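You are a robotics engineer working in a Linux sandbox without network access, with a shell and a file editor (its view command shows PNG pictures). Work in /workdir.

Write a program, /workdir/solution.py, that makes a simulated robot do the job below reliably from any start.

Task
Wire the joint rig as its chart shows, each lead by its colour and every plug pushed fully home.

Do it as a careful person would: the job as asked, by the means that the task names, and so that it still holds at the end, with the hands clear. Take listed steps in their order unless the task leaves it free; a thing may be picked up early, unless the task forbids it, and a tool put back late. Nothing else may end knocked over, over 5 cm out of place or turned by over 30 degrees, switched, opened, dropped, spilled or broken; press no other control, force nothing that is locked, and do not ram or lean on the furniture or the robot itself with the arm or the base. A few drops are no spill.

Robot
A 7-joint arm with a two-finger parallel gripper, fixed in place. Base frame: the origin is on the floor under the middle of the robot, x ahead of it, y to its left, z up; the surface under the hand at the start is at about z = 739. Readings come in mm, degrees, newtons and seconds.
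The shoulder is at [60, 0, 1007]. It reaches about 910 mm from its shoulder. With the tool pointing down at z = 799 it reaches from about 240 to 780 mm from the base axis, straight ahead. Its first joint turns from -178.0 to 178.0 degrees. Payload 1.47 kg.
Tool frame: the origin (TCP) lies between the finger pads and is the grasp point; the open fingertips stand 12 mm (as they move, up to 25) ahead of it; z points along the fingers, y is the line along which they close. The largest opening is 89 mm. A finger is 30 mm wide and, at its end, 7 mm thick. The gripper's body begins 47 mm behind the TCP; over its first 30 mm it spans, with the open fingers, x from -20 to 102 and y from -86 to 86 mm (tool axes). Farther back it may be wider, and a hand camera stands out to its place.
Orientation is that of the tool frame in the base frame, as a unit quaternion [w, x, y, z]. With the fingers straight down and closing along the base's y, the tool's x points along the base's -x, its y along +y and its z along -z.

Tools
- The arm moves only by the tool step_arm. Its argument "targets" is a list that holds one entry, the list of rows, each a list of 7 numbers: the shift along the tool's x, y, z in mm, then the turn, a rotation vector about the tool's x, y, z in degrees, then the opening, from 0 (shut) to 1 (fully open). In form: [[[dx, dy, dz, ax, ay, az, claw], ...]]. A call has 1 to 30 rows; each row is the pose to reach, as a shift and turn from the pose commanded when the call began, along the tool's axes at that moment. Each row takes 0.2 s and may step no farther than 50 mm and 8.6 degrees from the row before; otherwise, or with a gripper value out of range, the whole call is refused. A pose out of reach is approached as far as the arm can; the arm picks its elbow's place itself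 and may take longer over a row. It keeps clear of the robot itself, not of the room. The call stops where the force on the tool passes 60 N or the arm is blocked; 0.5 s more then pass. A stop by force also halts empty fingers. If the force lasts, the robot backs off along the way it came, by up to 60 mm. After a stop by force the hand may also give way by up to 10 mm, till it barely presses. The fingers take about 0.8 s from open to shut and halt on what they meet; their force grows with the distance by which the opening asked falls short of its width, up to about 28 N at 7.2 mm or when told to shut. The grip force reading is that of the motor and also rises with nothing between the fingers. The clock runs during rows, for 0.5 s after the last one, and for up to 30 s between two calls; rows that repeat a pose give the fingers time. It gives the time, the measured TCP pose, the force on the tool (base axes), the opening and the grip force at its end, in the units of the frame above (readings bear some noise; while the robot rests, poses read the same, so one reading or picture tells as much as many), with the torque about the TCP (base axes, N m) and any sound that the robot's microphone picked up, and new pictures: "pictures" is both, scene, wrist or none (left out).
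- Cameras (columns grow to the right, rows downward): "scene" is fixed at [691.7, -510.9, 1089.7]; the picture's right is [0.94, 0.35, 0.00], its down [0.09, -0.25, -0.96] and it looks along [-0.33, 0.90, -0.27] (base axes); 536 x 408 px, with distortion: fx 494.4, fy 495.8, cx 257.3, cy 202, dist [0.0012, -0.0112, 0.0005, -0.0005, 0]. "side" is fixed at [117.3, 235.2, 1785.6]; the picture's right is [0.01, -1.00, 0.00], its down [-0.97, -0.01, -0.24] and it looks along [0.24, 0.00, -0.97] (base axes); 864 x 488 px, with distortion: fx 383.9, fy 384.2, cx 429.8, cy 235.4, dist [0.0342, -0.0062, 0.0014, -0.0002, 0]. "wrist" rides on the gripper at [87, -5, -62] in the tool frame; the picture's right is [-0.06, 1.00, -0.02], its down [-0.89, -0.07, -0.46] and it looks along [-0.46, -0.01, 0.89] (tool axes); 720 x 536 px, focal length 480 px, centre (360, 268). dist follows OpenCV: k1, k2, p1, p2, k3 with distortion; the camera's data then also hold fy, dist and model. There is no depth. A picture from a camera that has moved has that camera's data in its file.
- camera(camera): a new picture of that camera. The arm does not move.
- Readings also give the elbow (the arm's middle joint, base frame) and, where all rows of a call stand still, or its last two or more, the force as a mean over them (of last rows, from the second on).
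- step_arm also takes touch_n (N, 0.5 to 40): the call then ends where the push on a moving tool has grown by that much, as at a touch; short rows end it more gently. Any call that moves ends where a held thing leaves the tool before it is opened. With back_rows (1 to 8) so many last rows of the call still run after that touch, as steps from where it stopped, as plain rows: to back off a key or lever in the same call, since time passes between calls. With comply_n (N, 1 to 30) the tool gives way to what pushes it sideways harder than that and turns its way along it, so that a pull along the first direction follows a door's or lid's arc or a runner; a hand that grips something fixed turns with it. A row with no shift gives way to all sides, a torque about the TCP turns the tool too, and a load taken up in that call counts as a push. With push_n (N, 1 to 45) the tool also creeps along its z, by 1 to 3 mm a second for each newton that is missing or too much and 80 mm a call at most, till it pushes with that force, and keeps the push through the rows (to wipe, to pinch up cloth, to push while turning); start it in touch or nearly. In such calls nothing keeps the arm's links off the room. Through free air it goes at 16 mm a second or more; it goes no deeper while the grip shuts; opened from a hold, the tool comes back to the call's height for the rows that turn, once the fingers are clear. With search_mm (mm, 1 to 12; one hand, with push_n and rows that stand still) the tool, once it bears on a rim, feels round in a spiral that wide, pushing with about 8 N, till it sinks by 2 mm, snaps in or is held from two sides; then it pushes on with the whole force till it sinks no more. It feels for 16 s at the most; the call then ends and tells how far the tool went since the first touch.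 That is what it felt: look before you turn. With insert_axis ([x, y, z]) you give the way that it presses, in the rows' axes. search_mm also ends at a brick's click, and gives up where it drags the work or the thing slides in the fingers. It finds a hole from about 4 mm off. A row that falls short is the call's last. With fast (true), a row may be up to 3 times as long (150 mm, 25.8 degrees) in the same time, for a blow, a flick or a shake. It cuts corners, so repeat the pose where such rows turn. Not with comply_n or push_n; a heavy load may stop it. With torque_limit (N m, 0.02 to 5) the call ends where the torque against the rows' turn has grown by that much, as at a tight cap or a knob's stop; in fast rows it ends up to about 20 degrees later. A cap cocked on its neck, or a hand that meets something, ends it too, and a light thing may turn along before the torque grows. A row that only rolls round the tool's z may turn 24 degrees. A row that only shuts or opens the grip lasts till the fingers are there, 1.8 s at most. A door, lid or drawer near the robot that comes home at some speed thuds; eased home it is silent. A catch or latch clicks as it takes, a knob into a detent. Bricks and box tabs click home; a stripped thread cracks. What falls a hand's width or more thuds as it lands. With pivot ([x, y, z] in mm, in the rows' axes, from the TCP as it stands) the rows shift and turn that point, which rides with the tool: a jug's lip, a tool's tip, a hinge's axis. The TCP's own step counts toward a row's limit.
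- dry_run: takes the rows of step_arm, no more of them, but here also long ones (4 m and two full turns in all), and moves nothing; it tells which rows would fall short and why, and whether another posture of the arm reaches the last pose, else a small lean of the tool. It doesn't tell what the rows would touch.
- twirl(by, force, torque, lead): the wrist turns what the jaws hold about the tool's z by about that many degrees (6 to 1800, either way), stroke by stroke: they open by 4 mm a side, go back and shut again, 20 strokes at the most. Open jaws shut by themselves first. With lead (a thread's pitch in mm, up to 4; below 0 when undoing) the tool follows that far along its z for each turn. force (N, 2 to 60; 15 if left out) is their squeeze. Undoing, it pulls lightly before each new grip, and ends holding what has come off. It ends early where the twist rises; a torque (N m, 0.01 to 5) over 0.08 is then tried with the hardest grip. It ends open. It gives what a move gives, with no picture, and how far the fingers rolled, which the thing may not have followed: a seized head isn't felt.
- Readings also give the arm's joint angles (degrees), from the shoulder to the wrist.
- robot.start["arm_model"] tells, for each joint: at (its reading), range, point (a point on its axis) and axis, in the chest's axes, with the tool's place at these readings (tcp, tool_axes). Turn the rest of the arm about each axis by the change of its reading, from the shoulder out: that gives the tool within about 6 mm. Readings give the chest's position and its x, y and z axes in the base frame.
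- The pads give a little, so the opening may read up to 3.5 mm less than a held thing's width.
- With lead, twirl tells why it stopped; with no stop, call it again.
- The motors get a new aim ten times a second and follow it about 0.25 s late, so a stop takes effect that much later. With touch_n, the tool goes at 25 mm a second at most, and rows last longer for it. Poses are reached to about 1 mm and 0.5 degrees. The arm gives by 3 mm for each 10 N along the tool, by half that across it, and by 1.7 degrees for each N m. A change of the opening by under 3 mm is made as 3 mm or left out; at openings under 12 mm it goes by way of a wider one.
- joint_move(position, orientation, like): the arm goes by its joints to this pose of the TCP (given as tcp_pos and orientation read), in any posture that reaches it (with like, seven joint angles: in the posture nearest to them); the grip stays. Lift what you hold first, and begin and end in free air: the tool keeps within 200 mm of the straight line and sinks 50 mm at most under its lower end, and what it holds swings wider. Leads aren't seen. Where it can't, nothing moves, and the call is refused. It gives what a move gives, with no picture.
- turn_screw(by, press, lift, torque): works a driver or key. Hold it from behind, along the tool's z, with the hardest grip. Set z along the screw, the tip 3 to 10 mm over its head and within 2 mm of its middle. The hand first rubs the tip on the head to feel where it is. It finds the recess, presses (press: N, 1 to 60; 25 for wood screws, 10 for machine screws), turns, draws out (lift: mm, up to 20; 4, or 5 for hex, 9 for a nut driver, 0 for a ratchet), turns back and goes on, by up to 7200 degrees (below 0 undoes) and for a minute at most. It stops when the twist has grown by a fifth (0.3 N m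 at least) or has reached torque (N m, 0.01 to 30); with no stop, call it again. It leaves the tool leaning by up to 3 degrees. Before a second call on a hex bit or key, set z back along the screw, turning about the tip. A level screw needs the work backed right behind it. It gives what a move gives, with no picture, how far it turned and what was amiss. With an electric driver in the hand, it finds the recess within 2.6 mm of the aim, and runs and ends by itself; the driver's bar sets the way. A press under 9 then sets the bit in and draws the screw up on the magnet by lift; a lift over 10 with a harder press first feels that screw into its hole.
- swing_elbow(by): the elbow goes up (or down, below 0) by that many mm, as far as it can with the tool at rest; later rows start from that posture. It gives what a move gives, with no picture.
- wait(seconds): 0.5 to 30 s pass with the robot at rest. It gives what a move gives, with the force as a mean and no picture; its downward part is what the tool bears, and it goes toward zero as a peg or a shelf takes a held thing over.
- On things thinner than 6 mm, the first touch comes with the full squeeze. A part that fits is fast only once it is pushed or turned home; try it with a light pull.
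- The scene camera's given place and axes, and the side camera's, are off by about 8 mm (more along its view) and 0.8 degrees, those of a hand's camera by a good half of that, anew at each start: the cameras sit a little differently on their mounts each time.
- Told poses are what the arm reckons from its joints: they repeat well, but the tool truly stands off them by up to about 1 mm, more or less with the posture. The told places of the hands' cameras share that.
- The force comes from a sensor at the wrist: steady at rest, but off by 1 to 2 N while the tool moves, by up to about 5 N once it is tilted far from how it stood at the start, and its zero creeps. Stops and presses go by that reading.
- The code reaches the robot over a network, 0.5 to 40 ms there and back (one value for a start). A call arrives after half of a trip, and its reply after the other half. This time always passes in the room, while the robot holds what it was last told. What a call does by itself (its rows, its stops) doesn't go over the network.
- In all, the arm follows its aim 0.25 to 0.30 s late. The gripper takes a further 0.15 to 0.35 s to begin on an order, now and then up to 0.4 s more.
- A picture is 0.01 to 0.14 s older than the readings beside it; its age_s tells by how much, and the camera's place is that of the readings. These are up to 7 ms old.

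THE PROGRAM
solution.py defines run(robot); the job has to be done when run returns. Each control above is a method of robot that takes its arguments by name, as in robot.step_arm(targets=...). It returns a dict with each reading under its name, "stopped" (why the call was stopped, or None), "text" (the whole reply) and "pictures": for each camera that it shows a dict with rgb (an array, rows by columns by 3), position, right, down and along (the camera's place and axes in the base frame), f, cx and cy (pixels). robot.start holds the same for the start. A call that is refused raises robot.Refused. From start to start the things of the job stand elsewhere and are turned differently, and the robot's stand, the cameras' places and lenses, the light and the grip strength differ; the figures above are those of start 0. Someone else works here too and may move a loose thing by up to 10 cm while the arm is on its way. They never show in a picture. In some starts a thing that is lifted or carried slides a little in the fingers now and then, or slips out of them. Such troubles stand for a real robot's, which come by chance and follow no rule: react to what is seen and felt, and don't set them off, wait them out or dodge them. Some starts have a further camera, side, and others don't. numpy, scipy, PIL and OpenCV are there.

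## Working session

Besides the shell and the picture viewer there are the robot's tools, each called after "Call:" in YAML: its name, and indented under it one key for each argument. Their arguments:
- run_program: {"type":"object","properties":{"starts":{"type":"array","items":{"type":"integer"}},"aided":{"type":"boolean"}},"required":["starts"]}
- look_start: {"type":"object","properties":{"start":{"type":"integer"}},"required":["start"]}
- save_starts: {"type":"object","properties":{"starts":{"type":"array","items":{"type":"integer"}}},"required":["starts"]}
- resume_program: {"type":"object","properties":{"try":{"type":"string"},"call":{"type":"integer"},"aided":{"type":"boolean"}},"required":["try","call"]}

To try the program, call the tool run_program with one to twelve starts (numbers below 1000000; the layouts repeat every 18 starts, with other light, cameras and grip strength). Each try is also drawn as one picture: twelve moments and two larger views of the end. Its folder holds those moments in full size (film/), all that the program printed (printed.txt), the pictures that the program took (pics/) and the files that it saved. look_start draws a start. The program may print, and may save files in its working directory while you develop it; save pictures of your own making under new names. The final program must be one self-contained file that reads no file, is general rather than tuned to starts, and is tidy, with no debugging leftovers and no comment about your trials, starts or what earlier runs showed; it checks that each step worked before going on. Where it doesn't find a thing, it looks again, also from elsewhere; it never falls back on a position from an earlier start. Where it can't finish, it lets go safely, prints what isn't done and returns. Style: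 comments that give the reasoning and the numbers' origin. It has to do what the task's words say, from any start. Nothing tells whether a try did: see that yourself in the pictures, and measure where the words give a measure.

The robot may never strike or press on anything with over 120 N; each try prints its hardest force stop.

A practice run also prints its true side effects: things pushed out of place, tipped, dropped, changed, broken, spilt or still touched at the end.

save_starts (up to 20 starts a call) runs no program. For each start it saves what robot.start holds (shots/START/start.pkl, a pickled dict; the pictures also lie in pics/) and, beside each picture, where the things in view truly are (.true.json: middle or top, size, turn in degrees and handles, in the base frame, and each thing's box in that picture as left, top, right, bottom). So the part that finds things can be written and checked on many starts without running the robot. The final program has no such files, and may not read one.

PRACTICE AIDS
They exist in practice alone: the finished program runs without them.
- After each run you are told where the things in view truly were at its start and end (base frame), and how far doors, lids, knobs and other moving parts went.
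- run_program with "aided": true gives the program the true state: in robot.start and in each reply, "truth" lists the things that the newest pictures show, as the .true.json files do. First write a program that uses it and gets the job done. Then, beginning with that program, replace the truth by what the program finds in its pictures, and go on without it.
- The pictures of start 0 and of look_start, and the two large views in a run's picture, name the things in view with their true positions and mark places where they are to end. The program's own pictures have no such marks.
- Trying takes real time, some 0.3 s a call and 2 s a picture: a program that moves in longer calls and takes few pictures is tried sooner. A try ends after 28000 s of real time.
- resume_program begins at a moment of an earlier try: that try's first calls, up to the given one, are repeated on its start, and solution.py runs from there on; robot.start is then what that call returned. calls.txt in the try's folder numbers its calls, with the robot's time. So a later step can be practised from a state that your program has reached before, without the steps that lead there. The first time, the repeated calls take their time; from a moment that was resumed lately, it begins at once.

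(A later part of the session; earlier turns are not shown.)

Call:
run_program:
  starts: [450001,451806,453608,455414,457204,459012]

```text
start 450001: the program ran to its end; ended at 924 s after 522 calls; force stops 0; side effects: none; picture: runs/038_start450001/film.png
truly, at the start (base frame, mm): black lead middle [53.0, 602.0, 748.0]; black plug middle [170.0, 670.0, 753.0], turned -69.0 degrees; black plug middle [167.0, 590.0, 753.0], turned -71.0 degrees; yellow lead middle [223.0, 425.0, 750.0]; yellow plug middle [270.0, 544.0, 753.0], turned -40.0 degrees; yellow plug middle [334.0, 492.0, 753.0], turned -41.0 degrees; blue lead middle [273.0, 367.0, 752.0]; blue plug middle [366.0, 420.0, 754.0], turned -98.0 degrees; blue plug middle [409.0, 369.0, 753.0], turned -74.0 degrees; orange lead middle [476.0, -2.0, 748.0]; orange plug middle [573.0, 102.0, 753.0], turned -57.0 degrees; orange plug middle [599.0, -11.0, 753.0], turned -69.0 degrees; green lead middle [475.0, 198.0, 748.0]; green plug middle [489.0, 334.0, 753.0], turned -22.0 degrees; green plug middle [574.0, 276.0, 753.0], turned -27.0 degrees
truly, at the end (base frame, mm): black lead middle [204.0, 583.0, 765.0]; black plug middle [234.0, 723.0, 785.0], turned -51.0 degrees; black plug middle [348.0, 581.0, 785.0], turned -51.0 degrees; yellow lead middle [283.0, 499.0, 766.0]; yellow plug middle [299.0, 646.0, 785.0], turned -51.0 degrees; yellow plug middle [383.0, 541.0, 785.0], turned -51.0 degrees; blue lead middle [365.0, 390.0, 767.0]; blue plug middle [447.0, 460.0, 785.0], turned -52.0 degrees; blue plug middle [497.0, 398.0, 785.0], turned -51.0 degrees; orange lead middle [463.0, 250.0, 766.0]; orange plug middle [531.0, 355.0, 785.0], turned -51.0 degrees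; orange plug middle [582.0, 292.0, 785.0], turned -51.0 degrees; green lead middle [549.0, 143.0, 765.0]; green plug middle [616.0, 250.0, 785.0], turned -51.0 degrees; green plug middle [666.0, 187.0, 785.0], turned -51.0 degrees
Done: all plugs are home; none stands out by more than 0.25 mm.

start 451806: the program ran to its end; ended at 1288 s after 671 calls; force stops 0; side effects: none; picture: runs/038_start451806/film.png
truly, at the start (base frame, mm): black lead middle [442.0, 475.0, 746.0]; black plug middle [554.0, 407.0, 751.0], turned -125.0 degrees; black plug middle [484.0, 364.0, 751.0], turned -150.0 degrees; yellow lead middle [470.0, 215.0, 748.0]; yellow plug middle [538.0, 349.0, 751.0], turned -39.0 degrees; yellow plug middle [578.0, 240.0, 751.0], turned -40.0 degrees; blue lead middle [376.0, 174.0, 748.0]; blue plug middle [410.0, 293.0, 751.0], turned -30.0 degrees; blue plug middle [501.0, 234.0, 751.0], turned -57.0 degrees; orange lead middle [516.0, -186.0, 746.0]; orange plug middle [639.0, -119.0, 751.0], turned -93.0 degrees; orange plug middle [631.0, -236.0, 751.0], turned -74.0 degrees; green lead middle [481.0, 135.0, 750.0]; green plug middle [612.0, 209.0, 751.0], turned -80.0 degrees; green plug middle [579.0, 31.0, 751.0], turned -117.0 degrees
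truly, at the end (base frame, mm): black lead middle [513.0, 437.0, 767.0]; black plug middle [614.0, 540.0, 783.0], turned -85.0 degrees; black plug middle [628.0, 358.0, 784.0], turned -86.0 degrees; yellow lead middle [512.0, 371.0, 764.0]; yellow plug middle [625.0, 440.0, 783.0], turned -85.0 degrees; yellow plug middle [635.0, 307.0, 783.0], turned -86.0 degrees; blue lead middle [527.0, 165.0, 766.0]; blue plug middle [643.0, 203.0, 783.0], turned -85.0 degrees; blue plug middle [649.0, 123.0, 783.0], turned -85.0 degrees; orange lead middle [538.0, 19.0, 763.0]; orange plug middle [654.0, 69.0, 783.0], turned -86.0 degrees; orange plug middle [660.0, -12.0, 783.0], turned -85.0 degrees; green lead middle [549.0, -119.0, 763.0]; green plug middle [664.0, -65.0, 783.0], turned -86.0 degrees; green plug middle [671.0, -146.0, 783.0], turned -85.0 degrees
The blue plug did not go in; it is laid down and taken anew.
Done: all plugs are home; none stands out by more than 0.00 mm.

start 453608: the program ran to its end; ended at 1461 s after 877 calls; force stops 0; side effects: none; picture: runs/038_start453608/film.png
truly, at the start (base frame, mm): black lead middle [-60.0, 508.0, 745.0]; black plug middle [56.0, 532.0, 749.0], turned -102.0 degrees; black plug middle [59.0, 496.0, 749.0], turned -73.0 degrees; yellow lead middle [146.0, 428.0, 745.0]; yellow plug middle [216.0, 530.0, 749.0], turned -48.0 degrees; yellow plug middle [237.0, 507.0, 749.0], turned -33.0 degrees; blue lead middle [267.0, 306.0, 745.0]; blue plug middle [341.0, 406.0, 749.0], turned -50.0 degrees; blue plug middle [350.0, 388.0, 749.0], turned -31.0 degrees; orange lead middle [392.0, 170.0, 745.0]; orange plug middle [521.0, 204.0, 749.0], turned -93.0 degrees; orange plug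 middle [505.0, 122.0, 749.0], turned -92.0 degrees; green lead middle [311.0, 185.0, 746.0]; green plug middle [363.0, 305.0, 749.0], turned -37.0 degrees; green plug middle [384.0, 266.0, 749.0], turned -3.0 degrees
truly, at the end (base frame, mm): black lead middle [71.0, 555.0, 761.0]; black plug middle [69.0, 700.0, 781.0], turned -39.0 degrees; black plug middle [211.0, 586.0, 781.0], turned -39.0 degrees; yellow lead middle [124.0, 511.0, 762.0]; yellow plug middle [148.0, 639.0, 781.0], turned -38.0 degrees; yellow plug middle [253.0, 555.0, 781.0], turned -39.0 degrees; blue lead middle [292.0, 372.0, 762.0]; blue plug middle [334.0, 490.0, 781.0], turned -39.0 degrees; blue plug middle [397.0, 440.0, 781.0], turned -39.0 degrees; orange lead middle [396.0, 289.0, 762.0]; orange plug middle [439.0, 407.0, 781.0], turned -39.0 degrees; orange plug middle [502.0, 356.0, 781.0], turned -38.0 degrees; green lead middle [497.0, 209.0, 762.0]; green plug middle [545.0, 322.0, 781.0], turned -39.0 degrees; green plug middle [608.0, 272.0, 781.0], turned -39.0 degrees
Done: all plugs are home; none stands out by more than 0.25 mm.

start 455414: the program ran to its end; ended at 953 s after 536 calls; force stops 0; side effects: none; picture: runs/038_start455414/film.png
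truly, at the start (base frame, mm): black lead middle [165.0, 496.0, 734.0]; black plug middle [168.0, 635.0, 738.0], turned -16.0 degrees; black plug middle [269.0, 571.0, 739.0], turned -31.0 degrees; yellow lead middle [251.0, 555.0, 734.0]; yellow plug middle [332.0, 665.0, 738.0], turned -69.0 degrees; yellow plug middle [386.0, 532.0, 738.0], turned -48.0 degrees; blue lead middle [485.0, 281.0, 735.0]; blue plug middle [496.0, 396.0, 738.0], turned -26.0 degrees; blue plug middle [548.0, 396.0, 738.0], turned -18.0 degrees; orange lead middle [501.0, 143.0, 734.0]; orange plug middle [617.0, 198.0, 738.0], turned -84.0 degrees; orange plug middle [626.0, 114.0, 738.0], turned -84.0 degrees; green lead middle [458.0, 184.0, 736.0]; green plug middle [489.0, 312.0, 738.0], turned -30.0 degrees; green plug middle [580.0, 242.0, 738.0], turned -53.0 degrees
truly, at the end (base frame, mm): black lead middle [246.0, 611.0, 753.0]; black plug middle [276.0, 752.0, 770.0], turned -51.0 degrees; black plug middle [390.0, 611.0, 770.0], turned -51.0 degrees; yellow lead middle [286.0, 558.0, 750.0]; yellow plug middle [340.0, 676.0, 770.0], turned -51.0 degrees; yellow plug middle [425.0, 572.0, 770.0], turned -51.0 degrees; blue lead middle [421.0, 386.0, 751.0]; blue plug middle [490.0, 491.0, 770.0], turned -51.0 degrees; blue plug middle [540.0, 429.0, 770.0], turned -51.0 degrees; orange lead middle [506.0, 281.0, 751.0]; orange plug middle [574.0, 387.0, 770.0], turned -51.0 degrees; orange plug middle [625.0, 324.0, 770.0], turned -51.0 degrees; green lead middle [593.0, 174.0, 751.0]; green plug middle [659.0, 282.0, 770.0], turned -51.0 degrees; green plug middle [710.0, 219.0, 770.0], turned -51.0 degrees
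Done: all plugs are home; none stands out by more than 0.25 mm.

start 457204: the program ran to its end; ended at 1098 s after 594 calls; force stops 0; side effects: none; picture: runs/038_start457204/film.png
truly, at the start (base frame, mm): black lead middle [121.0, 434.0, 748.0]; black plug middle [94.0, 552.0, 755.0], turned -27.0 degrees; black plug middle [217.0, 527.0, 755.0], turned -56.0 degrees; yellow lead middle [201.0, 547.0, 753.0]; yellow plug middle [298.0, 637.0, 755.0], turned -74.0 degrees; yellow plug middle [321.0, 557.0, 755.0], turned -74.0 degrees; blue lead middle [371.0, 326.0, 753.0]; blue plug middle [481.0, 420.0, 755.0], turned -50.0 degrees; blue plug middle [436.0, 373.0, 755.0], turned -18.0 degrees; orange lead middle [534.0, 70.0, 750.0]; orange plug middle [579.0, 181.0, 755.0], turned -49.0 degrees; orange plug middle [656.0, 134.0, 755.0], turned -46.0 degrees; green lead middle [516.0, 224.0, 750.0]; green plug middle [591.0, 327.0, 755.0], turned -58.0 degrees; green plug middle [650.0, 244.0, 755.0], turned -57.0 degrees
truly, at the end (base frame, mm): black lead middle [219.0, 599.0, 767.0]; black plug middle [226.0, 748.0, 787.0], turned -46.0 degrees; black plug middle [353.0, 617.0, 787.0], turned -46.0 degrees; yellow lead middle [271.0, 541.0, 769.0]; yellow plug middle [298.0, 678.0, 787.0], turned -46.0 degrees; yellow plug middle [391.0, 582.0, 787.0], turned -46.0 degrees; blue lead middle [434.0, 395.0, 770.0]; blue plug middle [519.0, 450.0, 787.0], turned -46.0 degrees; blue plug middle [463.0, 507.0, 787.0], turned -45.0 degrees; orange lead middle [499.0, 300.0, 767.0]; orange plug middle [557.0, 411.0, 787.0], turned -46.0 degrees; orange plug middle [613.0, 353.0, 787.0], turned -46.0 degrees; green lead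 middle [590.0, 206.0, 767.0]; green plug middle [651.0, 314.0, 787.0], turned -46.0 degrees; green plug middle [708.0, 256.0, 787.0], turned -46.0 degrees
Trouble with the black lead: something is under the fingers.
Trouble with the black lead: the fingers shut to 16.8 mm.
Done: all plugs are home; none stands out by more than 0.00 mm.

start 459012: the program ran to its end; ended at 980 s after 541 calls; force stops 0; side effects: none; picture: runs/038_start459012/film.png
truly, at the start (base frame, mm): black lead middle [136.0, 437.0, 743.0]; black plug middle [174.0, 562.0, 746.0], turned -36.0 degrees; black plug middle [240.0, 505.0, 746.0], turned -32.0 degrees; yellow lead middle [204.0, 410.0, 742.0]; yellow plug middle [211.0, 544.0, 746.0], turned -26.0 degrees; yellow plug middle [337.0, 469.0, 746.0], turned -50.0 degrees; blue lead middle [394.0, 306.0, 742.0]; blue plug middle [361.0, 437.0, 746.0], turned -6.0 degrees; blue plug middle [492.0, 406.0, 746.0], turned -29.0 degrees; orange lead middle [573.0, 177.0, 742.0]; orange plug middle [676.0, 255.0, 746.0], turned -61.0 degrees; orange plug middle [678.0, 217.0, 746.0], turned -50.0 degrees; green lead middle [512.0, 255.0, 742.0]; green plug middle [559.0, 375.0, 746.0], turned -40.0 degrees; green plug middle [622.0, 320.0, 746.0], turned -40.0 degrees
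truly, at the end (base frame, mm): black lead middle [156.0, 598.0, 761.0]; black plug middle [163.0, 741.0, 778.0], turned -41.0 degrees; black plug middle [299.0, 620.0, 779.0], turned -41.0 degrees; yellow lead middle [211.0, 544.0, 759.0]; yellow plug middle [240.0, 677.0, 778.0], turned -41.0 degrees; yellow plug middle [340.0, 588.0, 778.0], turned -42.0 degrees; blue lead middle [370.0, 402.0, 759.0]; blue plug middle [417.0, 519.0, 778.0], turned -42.0 degrees; blue plug middle [478.0, 466.0, 778.0], turned -41.0 degrees; orange lead middle [468.0, 316.0, 759.0]; orange plug middle [518.0, 430.0, 778.0], turned -41.0 degrees; orange plug middle [579.0, 376.0, 778.0], turned -41.0 degrees; green lead middle [569.0, 225.0, 759.0]; green plug middle [619.0, 340.0, 779.0], turned -42.0 degrees; green plug middle [680.0, 287.0, 778.0], turned -42.0 degrees
Done: all plugs are home; none stands out by more than 0.25 mm.
```

```bash
cd /workdir && python3 endgaps.py runs/038_* 2>/dev/null; md5sum solution.py old/final_v7.py
```

```text
450001 12 -0.25 -0.25  0.00  0.00 -0.12  0.00  0.00  0.00 -0.50 -0.38
451806 12 -0.12 -0.25 -0.25  0.00 -0.50 -0.25  0.00  0.00 -0.75 -1.00
453608 12 -0.25 -0.25 -0.38 -0.25 -0.25  0.00  0.00 -0.25 -1.00 -0.88
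455414 12 -0.38 -0.38  0.00  0.00 -0.25 -0.25 -0.25 -0.12 -0.62 -0.62
457204 12  0.00  0.00 -0.75 -0.25 -0.38 -0.38  0.00  0.00 -0.50 -0.62
459012 12 -0.25  0.25 -0.25  0.00 -0.50 -0.25  0.00  0.12 -0.62 -0.12
spread [-0.74125 -0.25     0.       0.25     0.5    ]
4e832e87d3edb76cd1da4a1d310213eb  solution.py
4e832e87d3edb76cd1da4a1d310213eb  old/final_v7.py
```

View /workdir/runs/038_start451806/film.png

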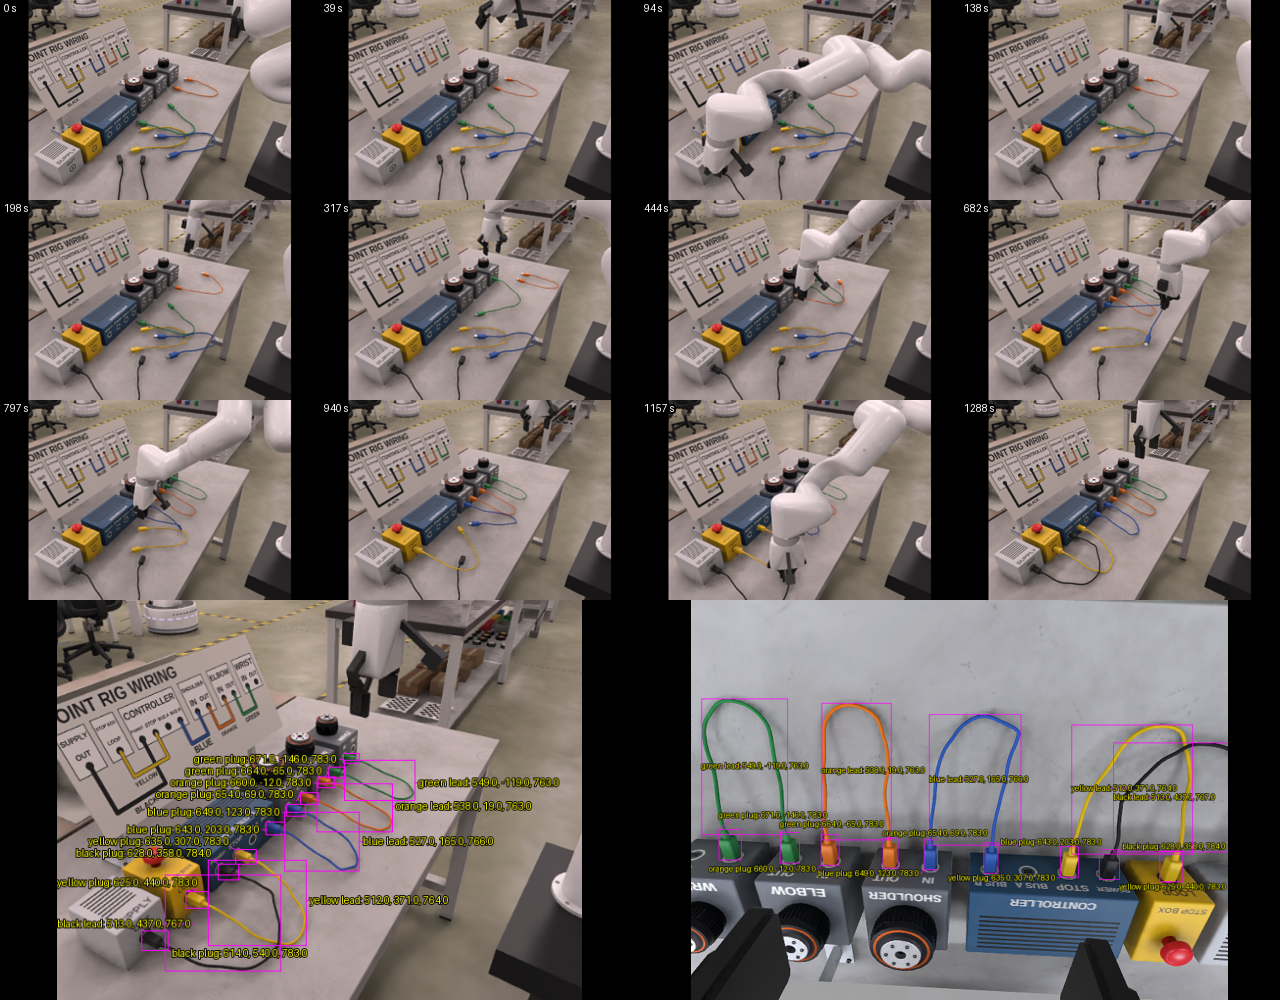

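```bash
cd /workdir && cmp solution.py runs/038_start451806/solution.py && cmp solution.py runs/037_start360002/solution.py && echo same; grep -nE "# dev|note\(|open\(|pickle|truth|start [0-9]|TODO" solution.py; awk 'length>120' solution.py | wc -l; tail -18 solution.py
```

```text
same
0
                self.abandon()


def run(robot):
    job = Job(robot)
    try:
        job.find_rig()
        job.find_wiring()
        job.wire()
        job.look_at(job.rig.sockets.mean(0) - 100 * Y, 340, 0)      # leaves the hand well clear
    except Trouble as trouble:
        print(f"Giving up: {trouble}.")
    if not job.wiring:
        print("Not done: nothing is wired.")
    elif not job.unfinished:
        print(f"Done: all plugs are home; none stands out by more than {max(job.seated.values()):.2f} mm.")
    for k in job.unfinished:
        print(f"Not done: the {job.wiring[k]} plug is not home in socket {k + 1} from the left.")
```

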